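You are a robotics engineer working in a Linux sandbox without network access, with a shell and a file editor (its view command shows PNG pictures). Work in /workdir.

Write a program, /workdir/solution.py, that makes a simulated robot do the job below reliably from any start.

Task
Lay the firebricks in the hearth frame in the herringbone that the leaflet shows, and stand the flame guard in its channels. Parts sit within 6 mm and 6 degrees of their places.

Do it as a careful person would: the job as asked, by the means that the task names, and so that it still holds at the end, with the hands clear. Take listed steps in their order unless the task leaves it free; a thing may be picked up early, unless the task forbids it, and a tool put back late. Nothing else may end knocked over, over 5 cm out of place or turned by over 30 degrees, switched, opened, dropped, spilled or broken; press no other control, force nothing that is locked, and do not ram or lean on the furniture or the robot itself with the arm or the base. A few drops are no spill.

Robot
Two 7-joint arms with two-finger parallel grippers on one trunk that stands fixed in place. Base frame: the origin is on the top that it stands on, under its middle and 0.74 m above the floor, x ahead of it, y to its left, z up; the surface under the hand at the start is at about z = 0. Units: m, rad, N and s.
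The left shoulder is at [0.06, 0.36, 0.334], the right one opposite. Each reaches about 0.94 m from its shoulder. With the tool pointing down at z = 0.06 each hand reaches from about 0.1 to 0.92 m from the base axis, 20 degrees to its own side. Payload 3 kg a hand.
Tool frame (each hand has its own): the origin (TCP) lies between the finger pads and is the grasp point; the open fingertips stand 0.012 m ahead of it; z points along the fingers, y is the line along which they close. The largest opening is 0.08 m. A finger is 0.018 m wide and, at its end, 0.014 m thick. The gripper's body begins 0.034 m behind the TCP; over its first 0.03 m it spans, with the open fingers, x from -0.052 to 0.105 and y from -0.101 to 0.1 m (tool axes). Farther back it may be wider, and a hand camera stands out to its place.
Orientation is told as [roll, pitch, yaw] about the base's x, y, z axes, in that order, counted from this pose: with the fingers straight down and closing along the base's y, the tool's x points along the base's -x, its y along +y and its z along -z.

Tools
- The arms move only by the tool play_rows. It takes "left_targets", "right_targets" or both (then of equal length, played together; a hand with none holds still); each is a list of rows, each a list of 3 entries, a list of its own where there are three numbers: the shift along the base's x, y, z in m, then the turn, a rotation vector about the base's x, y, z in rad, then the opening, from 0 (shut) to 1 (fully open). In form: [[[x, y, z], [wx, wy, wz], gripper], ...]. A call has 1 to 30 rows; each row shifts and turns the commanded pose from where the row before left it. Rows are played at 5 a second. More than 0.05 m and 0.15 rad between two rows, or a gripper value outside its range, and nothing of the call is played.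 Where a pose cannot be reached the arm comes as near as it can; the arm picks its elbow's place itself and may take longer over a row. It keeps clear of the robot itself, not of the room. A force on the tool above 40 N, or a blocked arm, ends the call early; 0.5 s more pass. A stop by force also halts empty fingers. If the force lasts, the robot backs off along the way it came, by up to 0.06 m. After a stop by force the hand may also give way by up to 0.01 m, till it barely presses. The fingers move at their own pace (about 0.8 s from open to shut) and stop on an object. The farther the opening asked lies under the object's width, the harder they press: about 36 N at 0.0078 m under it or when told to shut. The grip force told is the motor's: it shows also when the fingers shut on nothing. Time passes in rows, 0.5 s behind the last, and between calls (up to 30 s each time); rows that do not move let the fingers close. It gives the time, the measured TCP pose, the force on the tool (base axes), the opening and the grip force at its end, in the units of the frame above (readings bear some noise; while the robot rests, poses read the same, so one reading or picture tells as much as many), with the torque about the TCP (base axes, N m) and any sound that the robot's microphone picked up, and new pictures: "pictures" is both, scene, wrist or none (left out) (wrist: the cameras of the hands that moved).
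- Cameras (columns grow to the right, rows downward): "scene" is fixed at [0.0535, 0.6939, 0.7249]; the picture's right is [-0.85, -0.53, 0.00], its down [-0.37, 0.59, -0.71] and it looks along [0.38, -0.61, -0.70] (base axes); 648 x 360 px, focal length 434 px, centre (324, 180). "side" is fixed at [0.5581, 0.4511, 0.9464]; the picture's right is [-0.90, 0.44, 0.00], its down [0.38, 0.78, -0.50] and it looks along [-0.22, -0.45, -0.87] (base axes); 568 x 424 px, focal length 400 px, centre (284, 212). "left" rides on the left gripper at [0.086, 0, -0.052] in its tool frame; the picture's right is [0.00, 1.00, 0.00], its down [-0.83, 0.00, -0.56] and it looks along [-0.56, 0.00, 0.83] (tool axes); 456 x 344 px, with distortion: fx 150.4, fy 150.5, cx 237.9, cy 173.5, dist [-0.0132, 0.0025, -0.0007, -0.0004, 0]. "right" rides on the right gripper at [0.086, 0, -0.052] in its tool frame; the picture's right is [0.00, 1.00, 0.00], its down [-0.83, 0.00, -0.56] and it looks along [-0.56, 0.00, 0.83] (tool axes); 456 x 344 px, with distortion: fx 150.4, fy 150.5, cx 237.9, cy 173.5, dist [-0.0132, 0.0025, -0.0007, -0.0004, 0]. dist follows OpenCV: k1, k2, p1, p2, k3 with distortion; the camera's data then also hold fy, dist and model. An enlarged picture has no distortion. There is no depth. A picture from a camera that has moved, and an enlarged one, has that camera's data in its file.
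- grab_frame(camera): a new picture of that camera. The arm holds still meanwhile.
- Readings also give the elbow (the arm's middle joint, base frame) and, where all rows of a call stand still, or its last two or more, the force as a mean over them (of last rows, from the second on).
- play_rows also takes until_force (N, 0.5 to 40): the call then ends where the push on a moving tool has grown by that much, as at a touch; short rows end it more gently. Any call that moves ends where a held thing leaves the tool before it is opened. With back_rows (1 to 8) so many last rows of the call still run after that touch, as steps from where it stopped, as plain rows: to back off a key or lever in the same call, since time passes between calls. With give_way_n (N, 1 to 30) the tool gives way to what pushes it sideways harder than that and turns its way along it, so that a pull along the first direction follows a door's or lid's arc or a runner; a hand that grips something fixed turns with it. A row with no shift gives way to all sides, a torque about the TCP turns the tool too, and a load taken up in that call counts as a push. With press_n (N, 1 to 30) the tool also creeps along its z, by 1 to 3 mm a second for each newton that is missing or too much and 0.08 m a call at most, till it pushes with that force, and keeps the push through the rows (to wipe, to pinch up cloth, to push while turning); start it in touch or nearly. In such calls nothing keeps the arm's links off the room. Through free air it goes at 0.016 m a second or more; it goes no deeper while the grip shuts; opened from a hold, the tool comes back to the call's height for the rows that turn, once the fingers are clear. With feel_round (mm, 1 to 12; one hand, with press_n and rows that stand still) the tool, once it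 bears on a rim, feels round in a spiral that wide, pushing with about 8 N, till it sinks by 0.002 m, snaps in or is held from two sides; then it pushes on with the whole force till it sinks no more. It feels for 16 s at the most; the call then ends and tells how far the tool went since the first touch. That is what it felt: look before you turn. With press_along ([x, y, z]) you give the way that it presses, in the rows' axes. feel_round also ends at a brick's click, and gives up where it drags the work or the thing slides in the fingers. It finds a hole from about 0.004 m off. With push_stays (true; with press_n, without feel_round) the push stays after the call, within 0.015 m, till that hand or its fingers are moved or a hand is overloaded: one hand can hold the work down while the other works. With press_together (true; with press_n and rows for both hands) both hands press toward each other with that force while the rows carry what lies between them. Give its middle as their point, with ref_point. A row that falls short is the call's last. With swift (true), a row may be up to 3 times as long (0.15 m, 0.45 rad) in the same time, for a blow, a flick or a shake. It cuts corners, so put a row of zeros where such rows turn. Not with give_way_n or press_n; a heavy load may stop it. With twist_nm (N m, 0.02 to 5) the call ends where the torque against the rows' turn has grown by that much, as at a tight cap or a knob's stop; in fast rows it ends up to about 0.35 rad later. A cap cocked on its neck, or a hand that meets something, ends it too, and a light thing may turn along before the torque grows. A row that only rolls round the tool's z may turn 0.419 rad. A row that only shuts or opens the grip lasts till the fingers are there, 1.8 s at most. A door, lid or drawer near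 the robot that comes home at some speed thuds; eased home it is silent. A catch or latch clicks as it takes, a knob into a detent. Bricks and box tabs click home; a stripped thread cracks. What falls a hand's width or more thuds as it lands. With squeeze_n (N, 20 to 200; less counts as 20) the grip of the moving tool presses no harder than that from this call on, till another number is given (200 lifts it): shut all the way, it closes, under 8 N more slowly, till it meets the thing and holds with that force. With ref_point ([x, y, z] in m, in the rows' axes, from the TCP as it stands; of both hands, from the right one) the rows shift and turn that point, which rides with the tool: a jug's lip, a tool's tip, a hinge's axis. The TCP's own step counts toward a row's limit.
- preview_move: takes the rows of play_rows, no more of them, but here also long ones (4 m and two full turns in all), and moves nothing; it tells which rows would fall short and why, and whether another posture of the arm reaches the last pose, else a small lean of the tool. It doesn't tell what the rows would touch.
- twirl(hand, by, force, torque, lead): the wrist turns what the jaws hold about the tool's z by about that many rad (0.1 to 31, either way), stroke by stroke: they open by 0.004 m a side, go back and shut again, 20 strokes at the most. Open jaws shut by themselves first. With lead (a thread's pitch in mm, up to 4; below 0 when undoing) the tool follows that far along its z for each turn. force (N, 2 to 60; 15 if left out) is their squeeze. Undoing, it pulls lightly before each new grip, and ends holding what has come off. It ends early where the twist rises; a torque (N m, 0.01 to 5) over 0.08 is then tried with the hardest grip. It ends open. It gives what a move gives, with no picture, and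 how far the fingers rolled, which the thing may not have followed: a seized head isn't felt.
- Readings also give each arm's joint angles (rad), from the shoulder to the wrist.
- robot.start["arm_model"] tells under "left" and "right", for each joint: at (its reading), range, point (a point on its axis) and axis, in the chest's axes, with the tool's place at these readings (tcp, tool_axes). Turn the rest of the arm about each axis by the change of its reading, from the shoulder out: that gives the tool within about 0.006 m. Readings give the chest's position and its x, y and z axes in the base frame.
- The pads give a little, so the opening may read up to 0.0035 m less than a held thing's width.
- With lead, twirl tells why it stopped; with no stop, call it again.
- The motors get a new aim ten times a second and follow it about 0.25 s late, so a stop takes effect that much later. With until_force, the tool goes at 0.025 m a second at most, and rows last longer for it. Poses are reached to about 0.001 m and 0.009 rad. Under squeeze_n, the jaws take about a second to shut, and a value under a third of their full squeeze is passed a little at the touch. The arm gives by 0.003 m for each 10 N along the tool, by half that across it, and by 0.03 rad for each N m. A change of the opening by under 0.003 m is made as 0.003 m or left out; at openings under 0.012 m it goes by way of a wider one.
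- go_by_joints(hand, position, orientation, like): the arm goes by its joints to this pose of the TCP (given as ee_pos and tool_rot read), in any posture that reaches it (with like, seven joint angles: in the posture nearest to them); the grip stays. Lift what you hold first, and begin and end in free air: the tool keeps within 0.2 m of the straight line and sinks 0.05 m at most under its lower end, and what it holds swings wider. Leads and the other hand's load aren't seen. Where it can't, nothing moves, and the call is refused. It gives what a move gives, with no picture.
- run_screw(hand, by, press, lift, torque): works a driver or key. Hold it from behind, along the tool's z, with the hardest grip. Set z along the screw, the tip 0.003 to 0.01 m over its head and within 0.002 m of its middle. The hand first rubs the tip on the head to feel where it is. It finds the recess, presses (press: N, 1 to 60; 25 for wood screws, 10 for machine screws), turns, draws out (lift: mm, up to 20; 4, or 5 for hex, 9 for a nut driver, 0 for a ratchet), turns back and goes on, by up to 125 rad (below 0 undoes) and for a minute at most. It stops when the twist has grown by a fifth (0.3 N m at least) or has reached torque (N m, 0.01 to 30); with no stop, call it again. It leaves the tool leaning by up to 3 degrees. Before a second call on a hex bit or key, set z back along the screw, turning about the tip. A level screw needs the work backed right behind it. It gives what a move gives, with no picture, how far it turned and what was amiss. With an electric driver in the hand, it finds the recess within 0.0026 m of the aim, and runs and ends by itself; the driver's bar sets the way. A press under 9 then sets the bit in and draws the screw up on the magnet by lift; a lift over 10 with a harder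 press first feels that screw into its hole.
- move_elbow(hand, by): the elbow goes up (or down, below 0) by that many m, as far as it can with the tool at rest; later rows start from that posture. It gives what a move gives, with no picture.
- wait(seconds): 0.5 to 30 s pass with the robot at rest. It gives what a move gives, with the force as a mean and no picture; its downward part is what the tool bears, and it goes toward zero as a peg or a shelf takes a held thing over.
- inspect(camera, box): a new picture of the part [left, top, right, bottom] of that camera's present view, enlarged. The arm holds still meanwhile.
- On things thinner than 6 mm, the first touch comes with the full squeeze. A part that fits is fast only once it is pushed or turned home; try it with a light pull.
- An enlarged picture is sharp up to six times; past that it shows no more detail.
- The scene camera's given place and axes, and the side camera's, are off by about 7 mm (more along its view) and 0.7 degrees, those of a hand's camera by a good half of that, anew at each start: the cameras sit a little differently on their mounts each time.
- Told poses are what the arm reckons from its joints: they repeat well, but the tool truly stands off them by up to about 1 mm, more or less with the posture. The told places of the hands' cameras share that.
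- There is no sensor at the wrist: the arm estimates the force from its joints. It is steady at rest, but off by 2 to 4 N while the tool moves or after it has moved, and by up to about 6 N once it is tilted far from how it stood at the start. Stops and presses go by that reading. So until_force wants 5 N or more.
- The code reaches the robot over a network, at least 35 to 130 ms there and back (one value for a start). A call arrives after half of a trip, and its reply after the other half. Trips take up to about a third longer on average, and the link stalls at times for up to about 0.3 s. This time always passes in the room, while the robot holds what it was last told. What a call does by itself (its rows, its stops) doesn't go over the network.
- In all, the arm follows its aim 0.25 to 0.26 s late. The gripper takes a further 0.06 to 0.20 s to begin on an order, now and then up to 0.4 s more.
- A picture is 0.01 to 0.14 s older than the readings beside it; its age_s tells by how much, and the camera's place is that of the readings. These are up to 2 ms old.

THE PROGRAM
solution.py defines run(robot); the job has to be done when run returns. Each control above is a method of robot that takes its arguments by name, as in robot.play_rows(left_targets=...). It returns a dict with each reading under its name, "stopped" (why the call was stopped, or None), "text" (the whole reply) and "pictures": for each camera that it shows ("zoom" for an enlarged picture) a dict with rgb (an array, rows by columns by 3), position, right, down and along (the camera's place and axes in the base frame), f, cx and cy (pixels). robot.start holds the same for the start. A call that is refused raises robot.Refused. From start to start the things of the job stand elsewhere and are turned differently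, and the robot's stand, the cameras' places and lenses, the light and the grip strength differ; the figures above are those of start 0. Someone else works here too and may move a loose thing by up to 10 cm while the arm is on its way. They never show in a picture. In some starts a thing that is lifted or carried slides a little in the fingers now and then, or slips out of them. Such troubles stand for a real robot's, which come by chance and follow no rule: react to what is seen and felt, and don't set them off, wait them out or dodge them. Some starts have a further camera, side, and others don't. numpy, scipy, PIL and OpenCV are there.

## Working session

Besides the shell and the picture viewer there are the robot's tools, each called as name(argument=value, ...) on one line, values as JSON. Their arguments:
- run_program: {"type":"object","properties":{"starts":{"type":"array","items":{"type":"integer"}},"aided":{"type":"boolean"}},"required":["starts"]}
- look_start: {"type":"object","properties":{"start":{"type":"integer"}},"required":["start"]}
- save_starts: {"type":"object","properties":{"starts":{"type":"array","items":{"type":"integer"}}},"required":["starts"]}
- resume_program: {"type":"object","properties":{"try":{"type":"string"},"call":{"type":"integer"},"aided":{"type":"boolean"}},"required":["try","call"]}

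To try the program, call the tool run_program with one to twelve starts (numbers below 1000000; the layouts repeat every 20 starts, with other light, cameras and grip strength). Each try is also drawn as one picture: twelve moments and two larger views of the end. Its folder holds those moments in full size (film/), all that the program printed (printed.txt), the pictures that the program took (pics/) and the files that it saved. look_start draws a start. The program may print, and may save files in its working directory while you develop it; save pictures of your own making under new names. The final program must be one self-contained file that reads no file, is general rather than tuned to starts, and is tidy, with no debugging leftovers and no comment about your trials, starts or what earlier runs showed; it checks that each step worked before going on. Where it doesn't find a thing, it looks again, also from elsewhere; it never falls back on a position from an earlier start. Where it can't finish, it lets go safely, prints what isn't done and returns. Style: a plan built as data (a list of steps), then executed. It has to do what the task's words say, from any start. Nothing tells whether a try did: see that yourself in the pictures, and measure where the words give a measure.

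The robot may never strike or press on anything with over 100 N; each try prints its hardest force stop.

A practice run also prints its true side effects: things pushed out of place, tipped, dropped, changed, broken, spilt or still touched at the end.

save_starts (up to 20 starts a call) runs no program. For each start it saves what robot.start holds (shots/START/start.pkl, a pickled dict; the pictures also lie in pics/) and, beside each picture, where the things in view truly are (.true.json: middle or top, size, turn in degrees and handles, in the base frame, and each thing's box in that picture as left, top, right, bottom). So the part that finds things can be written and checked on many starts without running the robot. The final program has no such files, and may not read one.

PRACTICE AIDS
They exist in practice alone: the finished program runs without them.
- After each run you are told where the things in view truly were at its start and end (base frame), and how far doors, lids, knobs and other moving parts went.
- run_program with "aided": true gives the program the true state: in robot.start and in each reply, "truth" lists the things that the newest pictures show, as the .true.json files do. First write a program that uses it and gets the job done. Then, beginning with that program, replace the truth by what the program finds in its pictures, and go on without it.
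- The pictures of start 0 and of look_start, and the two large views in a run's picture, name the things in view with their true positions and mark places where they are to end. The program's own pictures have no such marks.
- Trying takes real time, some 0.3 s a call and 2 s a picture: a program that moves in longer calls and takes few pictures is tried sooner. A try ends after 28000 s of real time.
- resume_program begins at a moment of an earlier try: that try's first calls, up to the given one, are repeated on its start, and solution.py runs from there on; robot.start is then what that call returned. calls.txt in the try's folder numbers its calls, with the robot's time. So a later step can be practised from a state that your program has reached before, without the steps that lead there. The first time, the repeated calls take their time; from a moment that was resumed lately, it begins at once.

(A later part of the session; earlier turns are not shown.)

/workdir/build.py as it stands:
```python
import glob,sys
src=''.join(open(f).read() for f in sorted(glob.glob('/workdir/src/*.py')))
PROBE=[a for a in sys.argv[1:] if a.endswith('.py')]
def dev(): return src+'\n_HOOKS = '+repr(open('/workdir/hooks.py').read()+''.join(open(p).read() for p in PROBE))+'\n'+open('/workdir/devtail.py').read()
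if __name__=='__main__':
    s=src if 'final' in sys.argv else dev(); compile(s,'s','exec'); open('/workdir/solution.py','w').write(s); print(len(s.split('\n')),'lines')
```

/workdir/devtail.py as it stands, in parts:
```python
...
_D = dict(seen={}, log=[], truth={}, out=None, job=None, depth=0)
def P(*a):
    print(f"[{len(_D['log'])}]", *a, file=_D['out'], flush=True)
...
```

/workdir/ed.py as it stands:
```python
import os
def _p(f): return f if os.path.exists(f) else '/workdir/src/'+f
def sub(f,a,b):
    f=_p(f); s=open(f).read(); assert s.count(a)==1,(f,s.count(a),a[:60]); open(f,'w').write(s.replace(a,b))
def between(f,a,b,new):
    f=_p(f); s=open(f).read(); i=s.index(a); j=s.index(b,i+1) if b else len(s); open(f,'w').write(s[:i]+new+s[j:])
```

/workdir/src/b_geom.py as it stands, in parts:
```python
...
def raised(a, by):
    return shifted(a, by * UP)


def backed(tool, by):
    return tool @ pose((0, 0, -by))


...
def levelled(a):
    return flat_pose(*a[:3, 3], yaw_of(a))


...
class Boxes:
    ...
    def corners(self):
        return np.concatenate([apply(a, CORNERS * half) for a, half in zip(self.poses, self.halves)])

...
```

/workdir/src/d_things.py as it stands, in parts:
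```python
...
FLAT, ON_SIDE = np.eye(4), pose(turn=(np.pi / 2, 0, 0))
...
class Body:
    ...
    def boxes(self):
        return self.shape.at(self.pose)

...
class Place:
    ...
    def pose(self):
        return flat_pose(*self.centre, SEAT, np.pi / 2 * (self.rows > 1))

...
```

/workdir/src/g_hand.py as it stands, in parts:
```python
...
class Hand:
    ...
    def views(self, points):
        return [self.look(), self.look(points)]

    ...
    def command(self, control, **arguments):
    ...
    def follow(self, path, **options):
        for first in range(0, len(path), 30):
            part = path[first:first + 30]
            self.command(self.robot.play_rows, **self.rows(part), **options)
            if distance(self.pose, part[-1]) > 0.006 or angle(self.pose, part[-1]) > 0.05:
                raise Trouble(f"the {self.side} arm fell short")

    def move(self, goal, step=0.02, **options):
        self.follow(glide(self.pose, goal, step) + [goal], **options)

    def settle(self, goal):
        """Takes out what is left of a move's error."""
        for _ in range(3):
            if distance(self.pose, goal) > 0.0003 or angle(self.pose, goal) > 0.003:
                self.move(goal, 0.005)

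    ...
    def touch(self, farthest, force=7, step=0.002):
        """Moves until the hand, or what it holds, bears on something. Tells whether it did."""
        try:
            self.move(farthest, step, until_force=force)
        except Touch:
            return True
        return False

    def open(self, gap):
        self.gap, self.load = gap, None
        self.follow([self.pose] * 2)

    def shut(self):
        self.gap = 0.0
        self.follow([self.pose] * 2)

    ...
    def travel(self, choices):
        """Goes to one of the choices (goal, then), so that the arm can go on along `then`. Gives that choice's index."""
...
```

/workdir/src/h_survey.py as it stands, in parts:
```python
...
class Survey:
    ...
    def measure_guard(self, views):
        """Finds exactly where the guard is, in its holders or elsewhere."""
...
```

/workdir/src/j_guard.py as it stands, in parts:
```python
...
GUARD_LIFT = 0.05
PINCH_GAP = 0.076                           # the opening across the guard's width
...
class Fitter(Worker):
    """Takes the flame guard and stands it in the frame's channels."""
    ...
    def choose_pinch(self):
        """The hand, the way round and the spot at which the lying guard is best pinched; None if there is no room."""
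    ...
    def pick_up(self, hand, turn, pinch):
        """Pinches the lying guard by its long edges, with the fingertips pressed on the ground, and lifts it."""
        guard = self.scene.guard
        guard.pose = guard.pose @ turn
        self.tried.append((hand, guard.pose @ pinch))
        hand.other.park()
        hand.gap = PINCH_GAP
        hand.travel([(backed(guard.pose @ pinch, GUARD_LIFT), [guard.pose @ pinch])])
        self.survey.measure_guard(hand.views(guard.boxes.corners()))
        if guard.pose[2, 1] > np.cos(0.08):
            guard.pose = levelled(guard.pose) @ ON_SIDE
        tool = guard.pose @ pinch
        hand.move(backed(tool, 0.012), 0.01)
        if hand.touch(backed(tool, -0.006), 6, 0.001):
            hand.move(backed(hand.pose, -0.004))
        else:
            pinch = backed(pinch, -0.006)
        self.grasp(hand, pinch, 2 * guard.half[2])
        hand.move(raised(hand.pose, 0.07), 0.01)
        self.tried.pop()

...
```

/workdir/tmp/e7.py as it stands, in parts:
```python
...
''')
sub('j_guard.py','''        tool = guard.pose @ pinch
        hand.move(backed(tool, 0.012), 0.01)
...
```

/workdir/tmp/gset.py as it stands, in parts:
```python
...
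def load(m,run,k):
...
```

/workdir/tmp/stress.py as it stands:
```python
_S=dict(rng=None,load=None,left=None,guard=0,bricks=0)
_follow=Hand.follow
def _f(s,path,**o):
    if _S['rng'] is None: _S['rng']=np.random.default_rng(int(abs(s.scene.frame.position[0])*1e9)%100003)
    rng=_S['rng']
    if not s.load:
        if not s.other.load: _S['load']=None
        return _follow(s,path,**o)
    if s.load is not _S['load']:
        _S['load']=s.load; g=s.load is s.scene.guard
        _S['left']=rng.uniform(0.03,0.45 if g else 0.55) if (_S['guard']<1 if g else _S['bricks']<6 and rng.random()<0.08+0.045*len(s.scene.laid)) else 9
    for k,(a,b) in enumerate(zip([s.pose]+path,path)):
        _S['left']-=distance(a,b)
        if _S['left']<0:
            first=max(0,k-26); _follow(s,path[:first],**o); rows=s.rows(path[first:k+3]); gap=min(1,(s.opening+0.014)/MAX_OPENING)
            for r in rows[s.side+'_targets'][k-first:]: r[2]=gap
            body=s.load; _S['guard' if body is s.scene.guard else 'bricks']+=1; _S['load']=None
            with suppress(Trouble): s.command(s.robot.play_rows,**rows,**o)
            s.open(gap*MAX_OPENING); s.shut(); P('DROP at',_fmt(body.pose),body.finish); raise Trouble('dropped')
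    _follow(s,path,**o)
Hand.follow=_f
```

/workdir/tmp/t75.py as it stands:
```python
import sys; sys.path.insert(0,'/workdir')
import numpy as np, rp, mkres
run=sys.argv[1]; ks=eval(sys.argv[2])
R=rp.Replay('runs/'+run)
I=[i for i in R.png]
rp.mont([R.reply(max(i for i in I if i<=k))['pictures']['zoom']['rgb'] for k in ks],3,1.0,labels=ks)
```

```bash
cd /workdir && cut -c1-260 runs/036_start60/out.txt | head -90
```

```text
[2] swing True left -> [-0.1 -0.7  0.1  2.4  0.   1.4 -0. ] off 0.003 1s
[19] swing True right -> [-0.1 -0.7  0.1  2.4  0.   1.4 -0. ] off 0.008 1s
[27] find_guard (461.4,-275.5,10.8 y97.0 t88.5) m0.98/351 err[0.4 0.5 0.8] 0.0/-1.5 waits False truth [([0.461, -0.276, 0.01], -83.0, 90, [0.008, 0.011])] 65s
[27] follow_hearth (285.5,-52.5,0.1 y-100.4 t0.2) m0.80/216 err[ 0.3 -0.1  0.1] 0.6/0.2 1s
[27] is_seated True off(0.1,-0.5,0.0 y-0.3 t0.0) 2(224.7,34.8,14.8 y-100.7 t0.2) m0.98/163 err[-0.3 -0.2 -0.2] 0.3/0.2 0s
[27] is_seated True off(0.1,-1.1,0.0 y-89.9 t0.0) 1(210.6,-38.9,14.9 y169.7 t0.2) m1.00/132 err[-0.4 -0.9 -0.1] 0.7/0.2 0s
[27] is_seated True off(-1.0,0.0,0.0 y-179.8 t0.0) 2(226.3,-92.4,15.0 y169.8 t0.2) m1.00/264 err[ 0.3 -1.4  0. ] 0.8/0.2 0s
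[27] is_seated True off(0.4,-1.4,-0.0 y-89.6 t0.0) 1(192.2,-137.4,15.0 y170.1 t0.2) m0.99/124 err[ 0.2 -1.4  0. ] 0.1/0.2 0s
[27] is_seated True off(-1.3,-1.3,0.0 y179.2 t0.0) 2(266.0,-151.9,15.2 y168.9 t0.2) m0.99/194 err[ 1.  -0.9  0.2] -0.1/0.2 0s
[27] is_seated True off(-0.3,-0.7,0.0 y-0.1 t0.0) 2(264.7,-22.9,15.0 y-100.5 t0.2) m0.98/200 err[0.7 0.1 0. ] 0.5/0.2 0s
[27] is_seated True off(-0.1,1.0,0.0 y0.0 t0.0) 2(303.5,46.9,15.0 y-10.4 t0.2) m1.00/192 err[-0.5 -0.1 -0. ] 0.6/0.2 0s
[27] is_seated True off(0.4,0.4,0.0 y0.4 t0.0) 2(344.1,-11.9,15.2 y-10.0 t0.2) m1.00/200 err[1.1 0.1 0.2] 0.0/0.2 0s
[27] is_seated True off(1.3,-0.5,0.0 y179.8 t0.0) 2(304.9,-82.7,15.2 y79.4 t0.2) m1.00/225 err[0.9 0.3 0.2] 0.4/0.2 0s
[27] is_seated True off(-0.2,0.3,0.0 y90.2 t0.0) 1(359.5,-65.8,15.3 y-10.2 t0.2) m1.00/147 err[1.5 0.2 0.3] 0.8/0.2 0s
[27] is_seated True off(1.6,0.1,-0.0 y-0.4 t0.0) 2(345.5,-141.3,15.4 y-100.8 t0.2) m1.00/214 err[ 1.5 -1.3  0.4] 0.2/0.2 0s
[27] is_seated True off(-1.2,0.3,0.0 y-89.5 t0.0) 1(377.7,33.5,15.2 y170.2 t0.2) m1.00/104 err[0.7 0.5 0.2] 0.2/0.2 0s
[27] find_parts laid 12 loose 0 wall -0.650 guard (461.4,-275.5,10.8 y97.0 t88.5) m0.98/351 err[0.4 0.5 0.8] 0.0/-1.5
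 88s
[28] swing True left -> [-0.1 -0.7  0.1  2.4  0.   1.4 -0. ] off 0.004 18s
[32] measure_guard (461.1,-276.6,9.4 y-82.7 t88.2) m0.98/306 err[ 0.1 -0.6 -0.6] 0.3/-1.8 waits False 0s
[34] STOP play_rows stopped in row 16 (right hand): the force on the tool changed by as much as was asked; the commanded pose now lies on the row's line, as far along as the tool got
[34] touch True short [0.6 0.9 6.4] F[-0.3, -0.9, 2.3] None 3s
[36] STOP play_rows stopped in row 1 (right hand): the force on the tool passed its limit at 40 N (the readings are from after the stop); the commanded pose is now the measured one
[36] grasp TROUBLE the right hand was stopped in row 1 (right hand): the force on the tool passed its limit at 40 N (the readings are from after the stop); the commanded pose is now the measured one
[36] pick_up TROUBLE the right hand was stopped in row 1 (right hand): the force on the tool passed its limit at 40 N (the readings are from after the stop); the commanded pose is now the measured one
[42] find_frame (284.7,-53.3,1.9 y-100.2 t0.0) m1.00/79 err[-0.5 -0.9  1.9] 0.8/0.0 7s
[59] swing True right -> [-0.1 -0.7  0.1  2.4  0.   1.4 -0. ] off 0.010 2s
[67] find_guard (378.9,-469.7,38.0 y179.1 t0.0) m0.83/275 err[ -67.1 -191.7   28. ] -8.9/-90.0 waits True truth [([0.446, -0.278, 0.01], -82.0, 90, [0.008, 0.011])] 10s
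[67] follow_hearth (285.4,-52.6,0.1 y-100.4 t0.2) m0.81/215 err[ 0.2 -0.2  0.1] 0.6/0.2 1s
[67] is_seated True off(0.0,-0.5,0.0 y-0.3 t0.0) 2(224.6,34.8,14.8 y-100.6 t0.2) m0.99/166 err[-0.4 -0.2 -0.2] 0.4/0.2 0s
[67] is_seated True off(0.1,-1.1,0.0 y-90.0 t0.0) 1(210.5,-38.9,14.9 y169.7 t0.2) m1.00/132 err[-0.5 -0.9 -0.1] 0.7/0.2 0s
[67] is_seated True off(-1.1,0.1,0.0 y-179.8 t0.0) 2(226.1,-92.4,15.1 y169.8 t0.2) m1.00/262 err[ 0.1 -1.4  0.1] 0.8/0.2 0s
[67] is_seated True off(0.2,-1.5,0.0 y-89.7 t0.0) 1(192.1,-137.3,15.1 y169.9 t0.2) m1.00/116 err[ 0.1 -1.3  0.1] -0.1/0.2 0s
[67] is_seated True off(-1.1,-1.3,0.0 y179.2 t0.0) 2(266.0,-152.0,15.3 y168.9 t0.2) m0.99/171 err[ 1.  -1.   0.3] -0.1/0.2 0s
[67] is_seated True off(-0.4,-0.7,0.0 y-0.1 t0.0) 2(264.7,-22.9,15.0 y-100.5 t0.2) m1.00/200 err[0.7 0.1 0. ] 0.5/0.2 0s
[67] is_seated True off(0.0,1.1,0.0 y-0.0 t0.0) 2(303.6,46.9,14.9 y-10.4 t0.2) m1.00/192 err[-0.4 -0.1 -0.1] 0.6/0.2 0s
[67] is_seated True off(0.4,0.5,0.0 y0.4 t0.0) 2(344.1,-12.0,15.1 y-10.0 t0.2) m1.00/200 err[1.1 0.  0.1] -0.0/0.2 0s
[67] is_seated True off(1.2,-0.5,0.0 y179.8 t0.0) 2(304.8,-82.8,15.2 y79.4 t0.2) m1.00/227 err[0.8 0.2 0.2] 0.4/0.2 0s
[67] is_seated True off(-0.2,0.4,0.0 y90.3 t0.0) 1(359.6,-66.0,15.3 y-10.1 t0.2) m1.00/146 err[1.6 0.  0.3] 0.9/0.2 0s
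[67] is_seated True off(1.7,0.2,0.0 y-0.4 t0.0) 2(345.6,-141.5,15.4 y-100.8 t0.2) m1.00/217 err[ 1.6 -1.5  0.4] 0.2/0.2 0s
[67] is_seated True off(-1.2,0.4,0.0 y-89.5 t0.0) 1(377.8,33.4,15.1 y170.2 t0.2) m1.00/103 err[0.8 0.4 0.1] 0.2/0.2 0s
[67] find_parts laid 12 loose 0 wall -0.650 guard (378.9,-469.7,38.0 y179.1 t0.0) m0.83/275 err[ -67.1 -191.7   28. ] -8.9/-90.0
 36s
[68] swing True left -> [-0.1 -0.7  0.1  2.4  0.   1.4 -0. ] off 0.013 9s
[73] measure_guard TROUBLE the guard is not where it was
[73] take TROUBLE the guard is not where it was
[77] find_frame (284.8,-53.2,1.7 y-100.2 t0.0) m0.99/79 err[-0.3 -0.8  1.7] 0.8/0.0 7s
[94] swing True right -> [-0.1 -0.7  0.1  2.4  0.   1.4 -0. ] off 0.006 2s
[102] find_guard (446.7,-277.0,10.6 y98.0 t87.3) m0.97/458 err[0.7 1.  0.6] -0.0/-2.7 waits False truth [([0.446, -0.278, 0.01], -82.0, 90, [0.008, 0.011])] 67s
[102] follow_hearth (285.5,-52.4,-0.1 y-100.4 t0.2) m0.83/213 err[ 0.4 -0.  -0.1] 0.6/0.2 1s
[102] is_seated True off(0.0,-0.4,0.0 y-0.3 t0.0) 2(224.8,34.9,14.6 y-100.7 t0.2) m0.96/164 err[-0.2 -0.1 -0.4] 0.3/0.2 0s
[102] is_seated True off(-0.0,-1.0,-0.0 y-89.9 t0.0) 1(210.8,-38.7,14.7 y169.7 t0.2) m0.97/131 err[-0.2 -0.7 -0.3] 0.7/0.2 0s
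[102] is_seated True off(-1.0,0.1,0.0 y-179.8 t0.0) 2(226.4,-92.3,14.8 y169.8 t0.2) m0.97/262 err[ 0.4 -1.3 -0.2] 0.8/0.2 0s
[102] is_seated True off(0.3,-1.3,0.0 y-89.6 t0.0) 1(192.4,-137.4,14.8 y170.1 t0.2) m1.00/115 err[ 0.4 -1.4 -0.2] 0.1/0.2 0s
[102] is_seated True off(-1.3,-1.3,0.0 y179.2 t0.0) 2(266.0,-151.8,15.0 y168.8 t0.2) m0.99/169 err[ 1.  -0.8 -0. ] -0.2/0.2 0s
[102] is_seated True off(-0.4,-0.8,0.0 y-0.1 t0.0) 2(264.7,-22.8,14.8 y-100.5 t0.2) m0.99/197 err[ 0.7  0.2 -0.2] 0.5/0.2 0s
[102] is_seated True off(-0.1,1.2,0.0 y-0.0 t0.0) 2(303.6,47.2,14.8 y-10.4 t0.2) m1.00/188 err[-0.4  0.2 -0.2] 0.6/0.2 0s
[102] is_seated True off(0.4,0.6,0.0 y0.4 t0.0) 2(344.2,-11.7,15.0 y-10.0 t0.2) m1.00/199 err[ 1.2  0.3 -0. ] -0.0/0.2 0s
[102] is_seated True off(1.2,-0.3,0.0 y179.7 t0.0) 2(305.1,-82.6,15.0 y79.4 t0.2) m1.00/246 err[ 1.1  0.4 -0. ] 0.4/0.2 0s
[102] is_seated True off(-0.2,0.3,-0.0 y90.2 t0.0) 1(359.6,-65.8,15.1 y-10.2 t0.2) m1.00/145 err[1.6 0.2 0.1] 0.8/0.2 0s
[102] is_seated True off(1.7,0.1,0.0 y-0.4 t0.0) 2(345.5,-141.4,15.1 y-100.8 t0.2) m0.99/213 err[ 1.5 -1.4  0.1] 0.2/0.2 0s
[102] is_seated True off(-1.3,0.3,0.0 y-89.5 t0.0) 1(377.8,33.7,15.0 y170.2 t0.2) m1.00/103 err[ 0.8  0.7 -0. ] 0.2/0.2 0s
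[102] find_parts laid 12 loose 0 wall -0.650 guard (446.7,-277.0,10.6 y98.0 t87.3) m0.97/458 err[0.7 1.  0.6] -0.0/-2.7
 94s
[106] measure_guard (446.3,-277.5,8.7 y97.9 t89.1) m1.00/294 err[ 0.3  0.5 -1.3] -0.1/-0.9 waits False 0s
[107] pick_up TROUBLE the left arm fell short
[112] swing True left -> [-0.1 -0.7  0.1  2.4  0.   1.4 -0. ] off 0.008 5s
[116] find_frame (284.7,-53.2,2.1 y-100.2 t0.0) m1.00/79 err[-0.4 -0.8  2.1] 0.8/0.0 10s
[133] swing True right -> [-0.1 -0.7  0.1  2.4  0.   1.4 -0. ] off 0.002 1s
[141] find_guard (447.7,-278.8,10.7 y97.6 t87.8) m0.99/373 err[0.7 0.2 0.7] -0.4/-2.2 waits False truth [([0.447, -0.279, 0.01], -82.0, 90, [0.008, 0.011])] 73s
[141] follow_hearth (285.4,-52.6,-0.1 y-100.4 t0.2) m0.79/206 err[ 0.2 -0.2 -0.1] 0.6/0.2 1s
[141] is_seated True off(-0.1,-0.6,0.0 y-0.3 t0.0) 2(224.5,34.9,14.5 y-100.7 t0.2) m1.00/163 err[-0.5 -0.1 -0.5] 0.3/0.2 0s
[141] is_seated True off(-0.0,-1.2,0.0 y-89.9 t0.0) 1(210.4,-38.8,14.6 y169.7 t0.2) m1.00/132 err[-0.6 -0.8 -0.4] 0.7/0.2 0s
[141] is_seated True off(-1.1,0.0,-0.0 y-179.8 t0.0) 2(226.0,-92.5,14.7 y169.8 t0.2) m1.00/262 err[ 0.  -1.5 -0.3] 0.8/0.2 0s
[141] is_seated True off(0.4,-1.5,0.0 y-89.7 t0.0) 1(192.0,-137.5,14.7 y170.0 t0.2) m1.00/118 err[-0.  -1.5 -0.3] -0.0/0.2 0s
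[141] is_seated True off(-1.1,-1.3,0.0 y179.4 t0.0) 2(266.0,-152.0,15.0 y169.0 t0.2) m0.99/170 err[ 1. -1. -0.] 0.0/0.2 0s
[141] is_seated True off(-0.5,-0.6,0.0 y-0.1 t0.0) 2(264.7,-22.8,14.7 y-100.5 t0.2) m1.00/200 err[ 0.7  0.2 -0.3] 0.5/0.2 0s
[141] is_seated True off(0.0,1.2,0.0 y-0.0 t0.0) 2(303.6,47.0,14.7 y-10.4 t0.2) m1.00/188 err[-0.4  0.  -0.3] 0.6/0.2 0s
[141] is_seated True off(0.5,0.6,0.0 y0.4 t0.0) 2(344.1,-11.9,15.0 y-10.0 t0.2) m1.00/198 err[ 1.1  0.1 -0. ] 0.0/0.2 0s
[141] is_seated True off(1.2,-0.5,0.0 y179.8 t0.0) 2(304.8,-82.8,15.0 y79.4 t0.2) m1.00/228 err[ 0.8  0.2 -0. ] 0.4/0.2 0s
[141] is_seated True off(-0.3,0.5,0.0 y90.2 t0.0) 1(359.6,-65.9,15.1 y-10.1 t0.2) m1.00/145 err[1.6 0.1 0.1] 0.9/0.2 0s
[141] is_seated True off(1.6,0.3,0.0 y-0.4 t0.0) 2(345.6,-141.5,15.2 y-100.7 t0.2) m0.99/215 err[ 1.6 -1.5  0.2] 0.3/0.2 0s
[141] is_seated True off(-1.3,0.4,0.0 y-89.5 t0.0) 1(377.7,33.5,15.0 y170.1 t0.2) m1.00/103 err[0.7 0.5 0. ] 0.1/0.2 0s
[141] find_parts laid 12 loose 0 wall -0.650 guard (447.7,-278.8,10.7 y97.6 t87.8) m0.99/373 err[0.7 0.2 0.7] -0.4/-2.2
 100s
[142] swing True left -> [-0.1 -0.7  0.1  2.4  0.   1.4 -0. ] off 0.005 18s
[146] measure_guard (447.3,-279.9,9.6 y98.0 t90.0) m1.00/301 err[ 0.3 -0.9 -0.4] -0.0/-0.0 waits False 0s
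[148] STOP play_rows stopped in row 15 (right hand): the force on the tool changed by as much as was asked; the commanded pose now lies on the row's line, as far along as the tool got
[148] touch True short [0.7 0.  6. ] F[0.9, -0.7, 0.8] None 3s
[150] STOP play_rows stopped in row 1 (right hand): the force on the tool passed its limit at 40 N (the readings are from after the stop); the commanded pose is now the measured one
```

View /workdir/runs/036_start60/film.png

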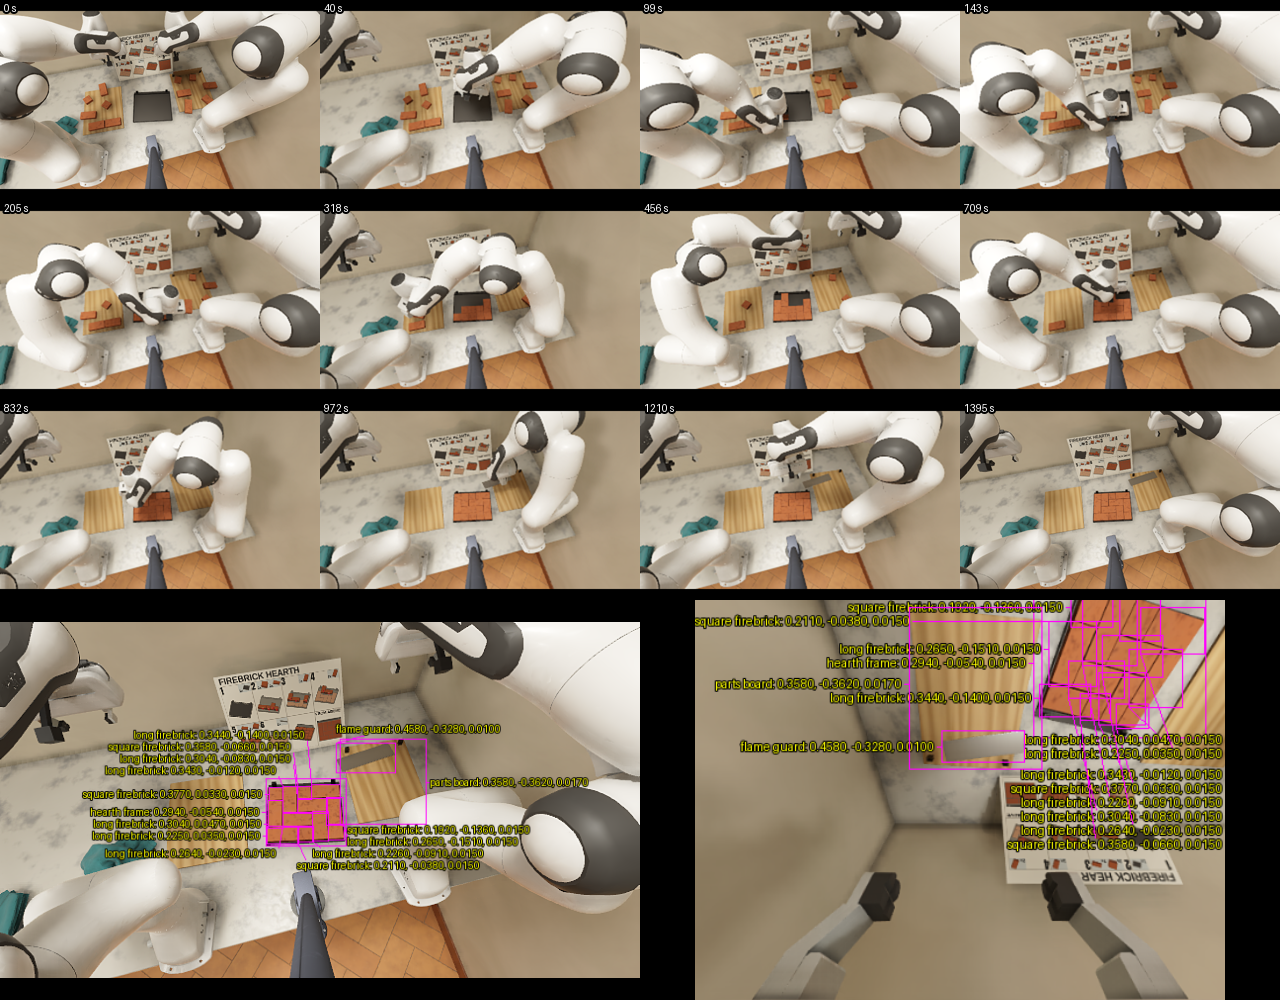

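```bash
cd /workdir && cat > tmp/t80.py <<'E'
import pickle,sys,numpy as np
np.set_printoptions(precision=4,suppress=True,linewidth=200)
s0,log=pickle.load(open(f'runs/{sys.argv[1]}/log.pkl','rb'))
h=sys.argv[4] if len(sys.argv)>4 else 'right'
for k in range(int(sys.argv[2]),int(sys.argv[3])):
    n,a,r=log[k]
    if isinstance(r,str): print(k,n,r); continue
    if f'{h}_ee_pos' not in r or n in('inspect','preview_move'): continue
    g=[t for t in r.get('truth') or [] if t['name']=='flame guard']
    print(k,n,r[f'{h}_ee_pos'],r[f'{h}_tool_rot'],'F',r[f'{h}_wrist_force'],'T',r[f'{h}_torque'],'op',r[f'{h}_opening'],r[f'{h}_gripper_force'],(r['stopped'] or '')[:60],[(t['centre'],t['yaw'],t['tilt']) for t in g])
E
python tmp/t80.py 036_start60 28 40; python tmp/t80.py 036_start60 142 153; python tmp/t80.py 032_start60 713 722; python tmp/t80.py 032_start60 788 798;  python tmp/t80.py 032_start60 863 875; python tmp/t75.py 036_start60 "[30,31,144,145]"
```

```text
29 play_rows [0.4643, -0.2905, 0.0716] [0.023, -0.002, 1.69] F [2.8, -2.0, 0.3] T [0.25, 0.3, -0.04] op 0.076 0.1  [([0.461, -0.276, 0.01], -83.0, 90)]
32 play_rows [0.463, -0.2913, 0.0324] [0.004, 0.005, 1.698] F [1.1, -0.2, 2.5] T [0.07, 0.3, 0.03] op 0.076 0.0  [([0.461, -0.276, 0.01], -83.0, 90)]
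33 play_rows [0.4636, -0.2906, 0.0203] [0.0, -0.002, 1.698] F [-0.3, -0.9, 2.3] T [0.17, 0.01, -0.09] op 0.076 0.1 stopped in row 16 (right hand): the force on the tool change [([0.461, -0.276, 0.009], -83.0, 90)]
34 play_rows [0.4636, -0.2906, 0.0202] [0.0, -0.002, 1.698] F [-4.0, -1.4, 13.0] T [0.04, 0.06, -0.1] op 0.076 0.2  [([0.461, -0.276, 0.009], -83.0, 90)]
35 play_rows [0.4661, -0.29, 0.0228] [0.007, -0.002, 1.698] F [3.5, -0.2, 9.3] T [0.07, 0.38, -0.09] op 0.0684 0.1 stopped in row 1 (right hand): the force on the tool passed  [([0.446, -0.278, 0.009], -82.0, 90)]
36 play_rows [0.4657, -0.29, 0.0228] [0.009, -0.002, 1.698] F [2.0, 0.0, 1.5] T [0.01, 0.34, 0.04] op 0.0768 0.1  [([0.446, -0.278, 0.01], -82.0, 90)]
37 play_rows [0.4648, -0.2905, 0.0606] [0.0, 0.001, 1.698] F [2.4, -2.5, 0.2] T [0.3, 0.31, -0.16] op 0.0768 0.0  [([0.446, -0.278, 0.01], -82.0, 90)]
39 play_rows [0.356, -0.0675, 0.2425] [-0.002, 0.447, 0.003] F [0.7, -2.4, -0.2] T [0.22, -0.05, -0.15] op 0.0798 0.0  [([0.446, -0.278, 0.01], -82.0, 90)]
143 play_rows [0.4451, -0.2486, 0.0712] [-0.038, 0.002, -1.433] F [0.6, -0.8, -1.4] T [0.14, 0.04, -0.04] op 0.0757 0.0  [([0.447, -0.279, 0.01], -82.0, 90)]
146 play_rows [0.4434, -0.2504, 0.0319] [0.004, -0.002, -1.434] F [1.7, 0.7, 0.4] T [0.0, 0.29, -0.04] op 0.0757 0.1  [([0.447, -0.279, 0.01], -82.0, 90)]
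147 play_rows [0.4438, -0.2502, 0.0201] [0.002, -0.003, -1.434] F [0.9, -0.7, 0.8] T [0.07, 0.15, -0.07] op 0.0757 0.1 stopped in row 15 (right hand): the force on the tool change [([0.447, -0.279, 0.009], -82.0, 90)]
148 play_rows [0.4438, -0.2502, 0.02] [0.0, -0.002, -1.433] F [-2.5, -1.8, 11.7] T [0.09, 0.26, -0.08] op 0.0757 0.0  [([0.447, -0.279, 0.009], -82.0, 90)]
149 play_rows [0.4442, -0.2501, 0.0201] [-0.002, 0.0, -1.435] F [2.3, -0.6, -0.7] T [0.06, 0.07, -0.17] op 0.0658 0.5 stopped in row 1 (right hand): the force on the tool passed  [([0.448, -0.28, 0.009], -82.0, 90)]
150 play_rows [0.4443, -0.2501, 0.02] [0.0, 0.0, -1.435] F [1.4, -1.0, -1.4] T [0.08, 0.16, -0.05] op 0.0737 0.1  [([0.449, -0.279, 0.009], -82.0, 90)]
151 play_rows [0.4439, -0.2501, 0.0603] [0.0, 0.0, -1.435] F [2.0, 0.6, -1.8] T [0.03, 0.31, -0.12] op 0.0737 0.1  [([0.449, -0.279, 0.01], -82.0, 90)]
714 play_rows [0.4654, -0.2899, 0.0717] [0.03, -0.003, 1.702] F [2.4, -1.1, 0.5] T [0.07, 0.4, -0.08] op 0.076 0.0  [([0.461, -0.276, 0.01], -83.0, 90)]
717 play_rows [0.4626, -0.2927, 0.0323] [-0.046, 0.0, 1.695] F [0.9, -2.4, 0.4] T [0.35, 0.18, 0.03] op 0.076 0.0  [([0.461, -0.276, 0.01], -83.0, 90)]
718 play_rows [0.4631, -0.2922, 0.0222] [-0.044, 0.0, 1.695] F [0.5, -1.1, 2.3] T [0.1, 0.08, 0.05] op 0.076 0.1 stopped in row 13 (right hand): the force on the tool change [([0.461, -0.276, 0.009], -83.0, 90)]
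719 play_rows [0.4627, -0.2922, 0.0231] [-0.044, 0.0, 1.695] F [0.4, -0.1, 3.5] T [0.0, 0.4, -0.06] op 0.0 23.6  [([0.49, -0.274, 0.01], -83.0, 90)]
720 play_rows [0.4629, -0.2921, 0.0229] [-0.044, 0.0, 1.695] F [1.7, 0.0, 2.6] T [0.05, 0.28, -0.01] op 0.0081 0.4  [([0.49, -0.274, 0.01], -83.0, 90)]
721 play_rows [0.4613, -0.2926, 0.0624] [-0.044, 0.0, 1.695] F [1.6, -0.2, -0.4] T [0.15, 0.01, -0.12] op 0.0081 0.2  [([0.49, -0.274, 0.01], -83.0, 90)]
789 play_rows [0.4549, -0.3106, 0.0702] [0.042, 0.002, 1.708] F [0.6, -1.6, 0.7] T [0.2, 0.02, -0.01] op 0.076 0.1  [([0.449, -0.298, 0.01], -82.0, 90)]
792 play_rows [0.451, -0.3139, 0.0321] [-0.016, 0.0, 1.709] F [2.6, 1.4, 0.8] T [-0.07, 0.3, 0.02] op 0.076 0.1  [([0.449, -0.298, 0.01], -82.0, 90)]
793 play_rows [0.451, -0.3136, 0.0209] [-0.017, -0.007, 1.718] F [0.2, -0.5, 2.8] T [0.06, 0.15, 0.08] op 0.076 0.2 stopped in row 14 (right hand): the force on the tool change [([0.449, -0.298, 0.009], -82.0, 90)]
794 play_rows [0.4511, -0.314, 0.0214] [-0.021, -0.005, 1.714] F [0.8, -0.8, 2.9] T [0.2, 0.08, -0.06] op 0.0597 30.6  [([0.449, -0.298, 0.01], -82.0, 90)]
795 play_rows [0.4511, -0.3131, 0.0384] [-0.023, -0.003, 1.716] F [1.0, -1.8, 0.2] T [0.32, 0.17, -0.14] op 0.0142 0.1 stopped in row 3 (right hand): the held thing left the tool; [([0.461, -0.296, 0.01], -81.0, 90)]
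796 play_rows [0.4514, -0.3132, 0.0383] [-0.021, -0.003, 1.716] F [0.3, -2.1, 0.8] T [0.22, 0.13, -0.07] op 0.0223 0.1  [([0.461, -0.296, 0.01], -81.0, 90)]
797 play_rows [0.4496, -0.3132, 0.0783] [-0.021, -0.003, 1.716] F [2.5, -0.9, -1.5] T [0.18, 0.33, -0.06] op 0.0223 0.0  [([0.461, -0.296, 0.01], -81.0, 90)]
864 play_rows [0.441, -0.3296, 0.0705] [-0.029, -0.005, -1.402] F [2.5, -0.9, 0.3] T [-0.01, 0.32, 0.0] op 0.076 0.1  [([0.438, -0.331, 0.01], -81.0, 90)]
867 play_rows [0.4379, -0.3301, 0.0316] [-0.017, -0.01, -1.403] F [3.0, -0.7, 1.4] T [0.08, 0.39, 0.03] op 0.076 0.1  [([0.438, -0.331, 0.01], -81.0, 90)]
868 play_rows [0.4379, -0.3304, 0.0204] [-0.003, -0.013, -1.403] F [2.0, -0.6, 1.1] T [0.06, 0.25, -0.12] op 0.076 0.0 stopped in row 14 (right hand): the force on the tool change [([0.438, -0.331, 0.009], -81.0, 90)]
869 play_rows [0.4379, -0.3304, 0.0204] [-0.003, -0.013, -1.403] F [2.1, 0.2, 1.3] T [0.23, 0.28, -0.03] op 0.0597 31.0  [([0.438, -0.331, 0.009], -81.0, 90)]
870 play_rows [0.4374, -0.3306, 0.0909] [-0.005, -0.013, -1.403] F [2.9, -0.3, -3.3] T [0.0, 0.49, -0.15] op 0.0597 31.2  [([0.437, -0.331, 0.08], -81.0, 90)]
872 play_rows [0.4316, -0.2136, 0.1536] [0.258, -0.014, -0.908] F [3.9, 0.1, 1.1] T [-0.06, 0.35, -0.06] op 0.0183 0.0 stopped in row 9 (right hand): the held thing left the tool; [([0.416, -0.244, 0.023], -62.0, 91)]
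873 play_rows [0.4316, -0.2136, 0.1533] [0.256, -0.014, -0.909] F [3.6, -0.3, 1.1] T [-0.01, 0.4, 0.0] op 0.0267 0.0  [([0.416, -0.244, 0.023], -62.0, 90)]
874 play_rows [0.4234, -0.2196, 0.1917] [0.256, -0.014, -0.909] F [1.7, 1.4, -1.6] T [0.1, 0.18, -0.18] op 0.0267 0.1  [([0.416, -0.244, 0.023], -62.0, 90)]
```

```bash
cd /workdir && python - <<'E'
from ed import *
sub('j_guard.py','''        if hand.touch(backed(tool, -0.006), 6, 0.001):
            hand.move(backed(hand.pose, -0.004))
        else:
            pinch = backed(pinch, -0.006)
''','''        if not hand.touch(backed(tool, -0.006), 6, 0.001):
            pinch = backed(pinch, -0.006)
''')
E
cat > tmp/p80.py <<'E'
def _stand(s):
    hand,turn,pinch=s.choose_pinch(); guard=s.scene.guard; guard.pose=guard.pose@turn
    def T():
        return [(t['centre'],t['yaw'],t['tilt']) for t in _D['truth'] if t['name']=='flame guard']
    def R(tag): P(tag,hand.readings['right_ee_pos'],hand.readings['right_wrist_force'],hand.opening,hand.readings['right_gripper_force'],T())
    hand.gap=PINCH_GAP
    hand.travel([(backed(guard.pose @ pinch, GUARD_LIFT), [guard.pose @ pinch])])
    for mode in ['plain','press3','slow','back','plain','press3']:
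      try:
        s.survey.measure_guard(hand.views(guard.boxes.corners()))
        guard=s.scene.guard
        guard.pose = levelled(guard.pose) @ ON_SIDE
        tool = guard.pose @ pinch
        if tool[2,2]>0: guard.pose=guard.pose@pose(turn=(np.pi,0,0)); tool = guard.pose @ pinch
        hand.move(backed(tool, 0.012), 0.01); hand.settle(backed(tool,0.012))
        hand.touch(backed(tool, -0.006), 6, 0.001); R(mode+' touch')
        hand.gap=0.0
        if mode=='plain': hand.shut()
        elif mode=='press3': hand.follow([hand.pose]*6,press_n=3)
        elif mode=='slow': hand.follow([hand.pose]*2,squeeze_n=20); hand.follow([hand.pose]*2,squeeze_n=200)
        elif mode=='back': hand.gap=PINCH_GAP; hand.move(backed(hand.pose,0.0003)); hand.shut()
        R(mode+' shut'); low=hand.pose
        hand.move(raised(low,0.02),0.01); R('lifted')
        for k in range(3):
            hand.command(hand.robot.wait,seconds=20); R('wait')
        up=hand.pose
        hand.move(up@pose(turn=(0,0,0.3))); hand.move(up); R('turned')
        hand.touch(raised(low,-0.002)); hand.open(PINCH_GAP); hand.move(raised(low,GUARD_LIFT))
      except Trouble as e:
        P('TR',e); hand.open(PINCH_GAP); hand.move(raised(hand.pose,0.07-hand.pose[2,3]))
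    raise SystemError('end')
Fitter.stand=_stand
E
python mkres.py 032_start60 862 tmp/p80.py
```

```text
ok
```

resume_program(try="032_start60", call=862, aided=true)

```text
start 60: the program ran to its end; ended at 1550 s after 92 calls; force stops 2, the hardest at 40 N; side effects: none; picture: runs/037_start60/film.png
truly, at the start (base frame, m): hearth frame middle [0.294, -0.054, 0.015], turned -101.0 degrees; long firebrick middle [0.346, -0.499, 0.018], turned 86.0 degrees; square firebrick middle [0.442, -0.398, 0.019], turned 72.0 degrees; long firebrick middle [0.329, -0.293, 0.019], turned -93.0 degrees; square firebrick middle [0.447, -0.285, 0.019], turned -30.0 degrees; long firebrick middle [0.226, -0.442, 0.019], turned 28.0 degrees; long firebrick middle [0.224, -0.29, 0.019], turned -18.0 degrees; long firebrick middle [0.32, 0.371, 0.019], turned 82.0 degrees; long firebrick middle [0.497, 0.264, 0.019], turned -173.0 degrees; long firebrick middle [0.232, 0.217, 0.019], turned -93.0 degrees; square firebrick middle [0.368, 0.25, 0.019], turned -135.0 degrees; square firebrick middle [0.437, 0.373, 0.019], turned -152.0 degrees; long firebrick middle [0.236, 0.32, 0.019], turned -91.0 degrees; flame guard middle [0.49, -0.368, 0.038], turned -93.0 degrees; firebrick hearth leaflet middle [0.646, -0.067, 0.133], turned -91.0 degrees; parts board middle [0.356, -0.361, 0.017], turned -93.0 degrees
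truly, at the end (base frame, m): hearth frame middle [0.294, -0.054, 0.015], turned -101.0 degrees; long firebrick middle [0.343, -0.012, 0.015], turned 170.0 degrees; square firebrick middle [0.377, 0.033, 0.015], turned 80.0 degrees; long firebrick middle [0.226, -0.091, 0.015], turned 169.0 degrees; square firebrick middle [0.192, -0.136, 0.015], turned 170.0 degrees; long firebrick middle [0.304, -0.083, 0.015], turned -101.0 degrees; long firebrick middle [0.265, -0.151, 0.015], turned -11.0 degrees; long firebrick middle [0.304, 0.047, 0.015], turned -11.0 degrees; long firebrick middle [0.225, 0.035, 0.015], turned -101.0 degrees; long firebrick middle [0.264, -0.023, 0.015], turned -101.0 degrees; square firebrick middle [0.358, -0.066, 0.015], turned 169.0 degrees; square firebrick middle [0.211, -0.038, 0.015], turned -11.0 degrees; long firebrick middle [0.344, -0.14, 0.015], turned -101.0 degrees; flame guard middle [0.439, -0.33, 0.01], turned -80.0 degrees; parts board middle [0.385, -0.355, 0.017], turned -95.0 degrees; parts board middle [0.351, 0.277, 0.004], turned -93.0 degrees
CRASH Traceback (most recent call last):
  File "solution.py", line 2177, in run
    try: _run(_Rec(robot))
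         ~~~~^^^^^^^^^^^^^
  File "solution.py", line 2097, in run
    step.action()
    ~~~~~~~~~~~^^
  File "<string>", line 59, in _stand
SystemError: end
```

```bash
cd /workdir && grep -v -E "STOP.*changed by|^\[[0-9]+\] touch|swing" runs/037_start60/out.txt | cut -c1-170 | head -70
```

```text
[5] measure_guard (438.2,-330.1,8.9 y99.8 t88.1) m1.00/267 err[ 0.2  0.9 -1.1] 0.8/-1.9 waits True 0s
[10] plain touch [0.4379, -0.331, 0.0204] [2.6, -2.3, 2.3] 0.076 0.1 [([0.438, -0.331, 0.009], -81.0, 90)]
[11] STOP play_rows stopped in row 1 (right hand): the force on the tool passed its limit at 40 N (the readings are from after the stop); the commanded pose is now the me
[11] TR the right hand was stopped in row 1 (right hand): the force on the tool passed its limit at 40 N (the readings are from after the stop); the commanded pose is now
[15] measure_guard (438.7,-330.0,8.9 y99.9 t90.0) m1.00/268 err[-0.3 -0.  -1.1] -0.1/-0.0 waits True 0s
[20] press3 touch [0.4382, -0.3305, 0.02] [2.1, -1.5, 2.7] 0.076 0.0 [([0.439, -0.33, 0.009], -80.0, 90)]
[21] press3 shut [0.4381, -0.3306, 0.0206] [2.0, -1.2, 2.3] 0.0597 31.0 [([0.438, -0.331, 0.01], -80.0, 90)]
[22] lifted [0.438, -0.3306, 0.0408] [1.6, -3.0, -2.4] 0.0597 30.4 [([0.438, -0.331, 0.03], -80.0, 90)]
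[23] wait [0.4381, -0.3306, 0.0407] [1.3, -2.9, -2.6] 0.0597 31.0 [([0.438, -0.331, 0.03], -80.0, 90)]
[24] wait [0.4381, -0.3306, 0.0407] [1.5, -3.1, -2.4] 0.0597 31.1 [([0.438, -0.331, 0.03], -80.0, 90)]
[25] wait [0.4381, -0.3306, 0.0407] [1.4, -2.9, -2.4] 0.0597 31.3 [([0.438, -0.331, 0.03], -80.0, 90)]
[27] turned [0.438, -0.3303, 0.0409] [2.5, 0.0, -2.4] 0.0597 31.0 [([0.438, -0.33, 0.03], -81.0, 90)]
[32] measure_guard (438.8,-330.2,8.9 y100.1 t89.8) m1.00/267 err[-0.2  0.8 -1.1] 0.1/-0.2 waits True 0s
[37] slow touch [0.4386, -0.3305, 0.0202] [1.2, -1.7, -0.2] 0.0757 0.1 [([0.439, -0.331, 0.009], -80.0, 90)]
[38] STOP play_rows stopped in row 1 (right hand): the force on the tool passed its limit at 40 N (the readings are from after the stop); the commanded pose is now the me
[38] TR the right hand was stopped in row 1 (right hand): the force on the tool passed its limit at 40 N (the readings are from after the stop); the commanded pose is now
[42] measure_guard (438.6,-330.3,8.8 y100.1 t89.8) m1.00/266 err[-0.4  0.7 -1.2] 0.1/-0.2 waits True 0s
[47] back touch [0.4386, -0.3306, 0.0203] [2.3, 0.2, -1.4] 0.0757 0.0 [([0.439, -0.331, 0.009], -80.0, 90)]
[49] back shut [0.4384, -0.3307, 0.0206] [2.9, 0.1, -1.3] 0.0597 19.1 [([0.439, -0.331, 0.01], -80.0, 90)]
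[50] lifted [0.4385, -0.331, 0.0403] [3.2, 0.3, -4.2] 0.0597 18.6 [([0.439, -0.331, 0.029], -80.0, 90)]
[51] wait [0.4386, -0.331, 0.0403] [3.2, 0.5, -4.3] 0.0597 18.9 [([0.439, -0.331, 0.029], -80.0, 90)]
[52] wait [0.4386, -0.3309, 0.0403] [3.1, 0.6, -4.1] 0.0597 18.8 [([0.439, -0.331, 0.029], -80.0, 90)]
[53] wait [0.4386, -0.3309, 0.0403] [3.3, 0.7, -4.1] 0.0597 19.1 [([0.439, -0.331, 0.029], -80.0, 90)]
[55] turned [0.4388, -0.3307, 0.0408] [2.0, 0.2, -3.7] 0.0597 19.3 [([0.439, -0.33, 0.03], -81.0, 90)]
[60] measure_guard (438.7,-330.7,9.0 y100.2 t89.8) m1.00/266 err[-0.3  0.3 -1. ] 0.2/-0.2 waits True 0s
[65] plain touch [0.4384, -0.3303, 0.0202] [2.4, 0.5, 1.5] 0.0757 0.0 [([0.439, -0.331, 0.009], -80.0, 90)]
[66] plain shut [0.4385, -0.3305, 0.0205] [3.3, 0.0, 0.9] 0.0597 18.8 [([0.439, -0.331, 0.01], -80.0, 90)]
[67] lifted [0.4382, -0.3301, 0.04] [2.1, -0.5, -2.4] 0.0597 18.8 [([0.438, -0.33, 0.029], -80.0, 90)]
[68] wait [0.4383, -0.3302, 0.04] [1.9, -0.3, -2.6] 0.0597 18.9 [([0.438, -0.33, 0.029], -80.0, 90)]
[69] wait [0.4383, -0.3302, 0.04] [2.0, -0.4, -2.4] 0.0597 18.5 [([0.439, -0.33, 0.029], -80.0, 90)]
[70] wait [0.4383, -0.3302, 0.04] [2.0, -0.2, -2.5] 0.0597 18.4 [([0.438, -0.33, 0.029], -80.0, 90)]
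[72] turned [0.438, -0.3305, 0.0395] [1.2, -0.7, -1.4] 0.0597 18.3 [([0.438, -0.331, 0.028], -80.0, 90)]
[77] measure_guard (438.1,-329.9,9.2 y100.4 t89.7) m1.00/268 err[ 0.1  0.1 -0.8] 0.4/-0.3 waits True 0s
[82] press3 touch [0.4383, -0.3301, 0.0202] [2.8, 0.4, 2.4] 0.0757 0.1 [([0.438, -0.33, 0.009], -80.0, 90)]
[83] press3 shut [0.4385, -0.33, 0.0205] [2.3, -0.2, 3.4] 0.0597 18.2 [([0.439, -0.33, 0.01], -80.0, 90)]
[84] lifted [0.4387, -0.3304, 0.0395] [2.1, 0.4, -4.1] 0.0597 17.7 [([0.439, -0.331, 0.028], -80.0, 90)]
[85] wait [0.4387, -0.3304, 0.0394] [2.1, 0.4, -4.2] 0.0597 17.8 [([0.439, -0.331, 0.028], -80.0, 90)]
[86] wait [0.4387, -0.3304, 0.0394] [2.3, 0.4, -4.2] 0.0597 18.1 [([0.439, -0.331, 0.028], -80.0, 90)]
[87] wait [0.4387, -0.3304, 0.0394] [2.3, 0.2, -4.5] 0.0597 18.3 [([0.439, -0.331, 0.028], -80.0, 90)]
[89] turned [0.4382, -0.3307, 0.0393] [3.0, -0.9, -3.7] 0.0597 17.6 [([0.439, -0.331, 0.028], -80.0, 90)]
[92] Traceback (most recent call last):
  File "solution.py", line 2177, in run
    try: _run(_Rec(robot))
         ~~~~^^^^^^^^^^^^^
  File "solution.py", line 2097, in run
    step.action()
    ~~~~~~~~~~~^^
  File "<string>", line 59, in _stand
SystemError: end
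```

```bash
cd /workdir && python - <<'E'
from ed import *
sub('j_guard.py','''        if not hand.touch(backed(tool, -0.006), 6, 0.001):
            pinch = backed(pinch, -0.006)
''','''        hand.settle(backed(tool, 0.012))
        if hand.touch(backed(tool, -0.006), 6, 0.001):
            hand.move(backed(hand.pose, 0.0004))
        else:
            pinch = backed(pinch, -0.006)
''')
sub('j_guard.py','with the fingertips pressed on the ground,','with the fingertips just off the ground,')
E
FRESH=1 python mkres.py 032_start60 712
```

```text
ok
```

resume_program(try="032_start60", call=712, aided=true)

```text
start 60: the program ran to its end; ended at 1086 s after 106 calls; force stops 0; side effects: none; picture: runs/038_start60/film.png
truly, at the start (base frame, m): hearth frame middle [0.294, -0.054, 0.015], turned -101.0 degrees; long firebrick middle [0.346, -0.499, 0.018], turned 86.0 degrees; square firebrick middle [0.442, -0.398, 0.019], turned 72.0 degrees; long firebrick middle [0.329, -0.293, 0.019], turned -93.0 degrees; square firebrick middle [0.447, -0.285, 0.019], turned -30.0 degrees; long firebrick middle [0.226, -0.442, 0.019], turned 28.0 degrees; long firebrick middle [0.224, -0.29, 0.019], turned -18.0 degrees; long firebrick middle [0.32, 0.371, 0.019], turned 82.0 degrees; long firebrick middle [0.497, 0.264, 0.019], turned -173.0 degrees; long firebrick middle [0.232, 0.217, 0.019], turned -93.0 degrees; square firebrick middle [0.368, 0.25, 0.019], turned -135.0 degrees; square firebrick middle [0.437, 0.373, 0.019], turned -152.0 degrees; long firebrick middle [0.236, 0.32, 0.019], turned -91.0 degrees; flame guard middle [0.49, -0.368, 0.038], turned -93.0 degrees; firebrick hearth leaflet middle [0.646, -0.067, 0.133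], turned -91.0 degrees; parts board middle [0.356, -0.361, 0.017], turned -93.0 degrees
truly, at the end (base frame, m): hearth frame middle [0.294, -0.054, 0.015], turned -101.0 degrees; long firebrick middle [0.343, -0.012, 0.015], turned 170.0 degrees; square firebrick middle [0.377, 0.033, 0.015], turned 80.0 degrees; long firebrick middle [0.226, -0.091, 0.015], turned 169.0 degrees; square firebrick middle [0.192, -0.136, 0.015], turned 170.0 degrees; long firebrick middle [0.304, -0.083, 0.015], turned -101.0 degrees; long firebrick middle [0.264, -0.151, 0.015], turned -11.0 degrees; long firebrick middle [0.304, 0.047, 0.015], turned -11.0 degrees; long firebrick middle [0.225, 0.035, 0.015], turned -101.0 degrees; long firebrick middle [0.264, -0.023, 0.015], turned -101.0 degrees; square firebrick middle [0.358, -0.066, 0.015], turned 169.0 degrees; square firebrick middle [0.211, -0.038, 0.015], turned -11.0 degrees; long firebrick middle [0.344, -0.14, 0.015], turned -101.0 degrees; flame guard middle [0.397, -0.073, 0.034], turned -101.0 degrees; parts board middle [0.357, -0.36, 0.017], turned -93.0 degrees
The hearth is finished.
```

```bash
cd /workdir && python build.py tmp/stress.py
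```

```text
2168 lines
```

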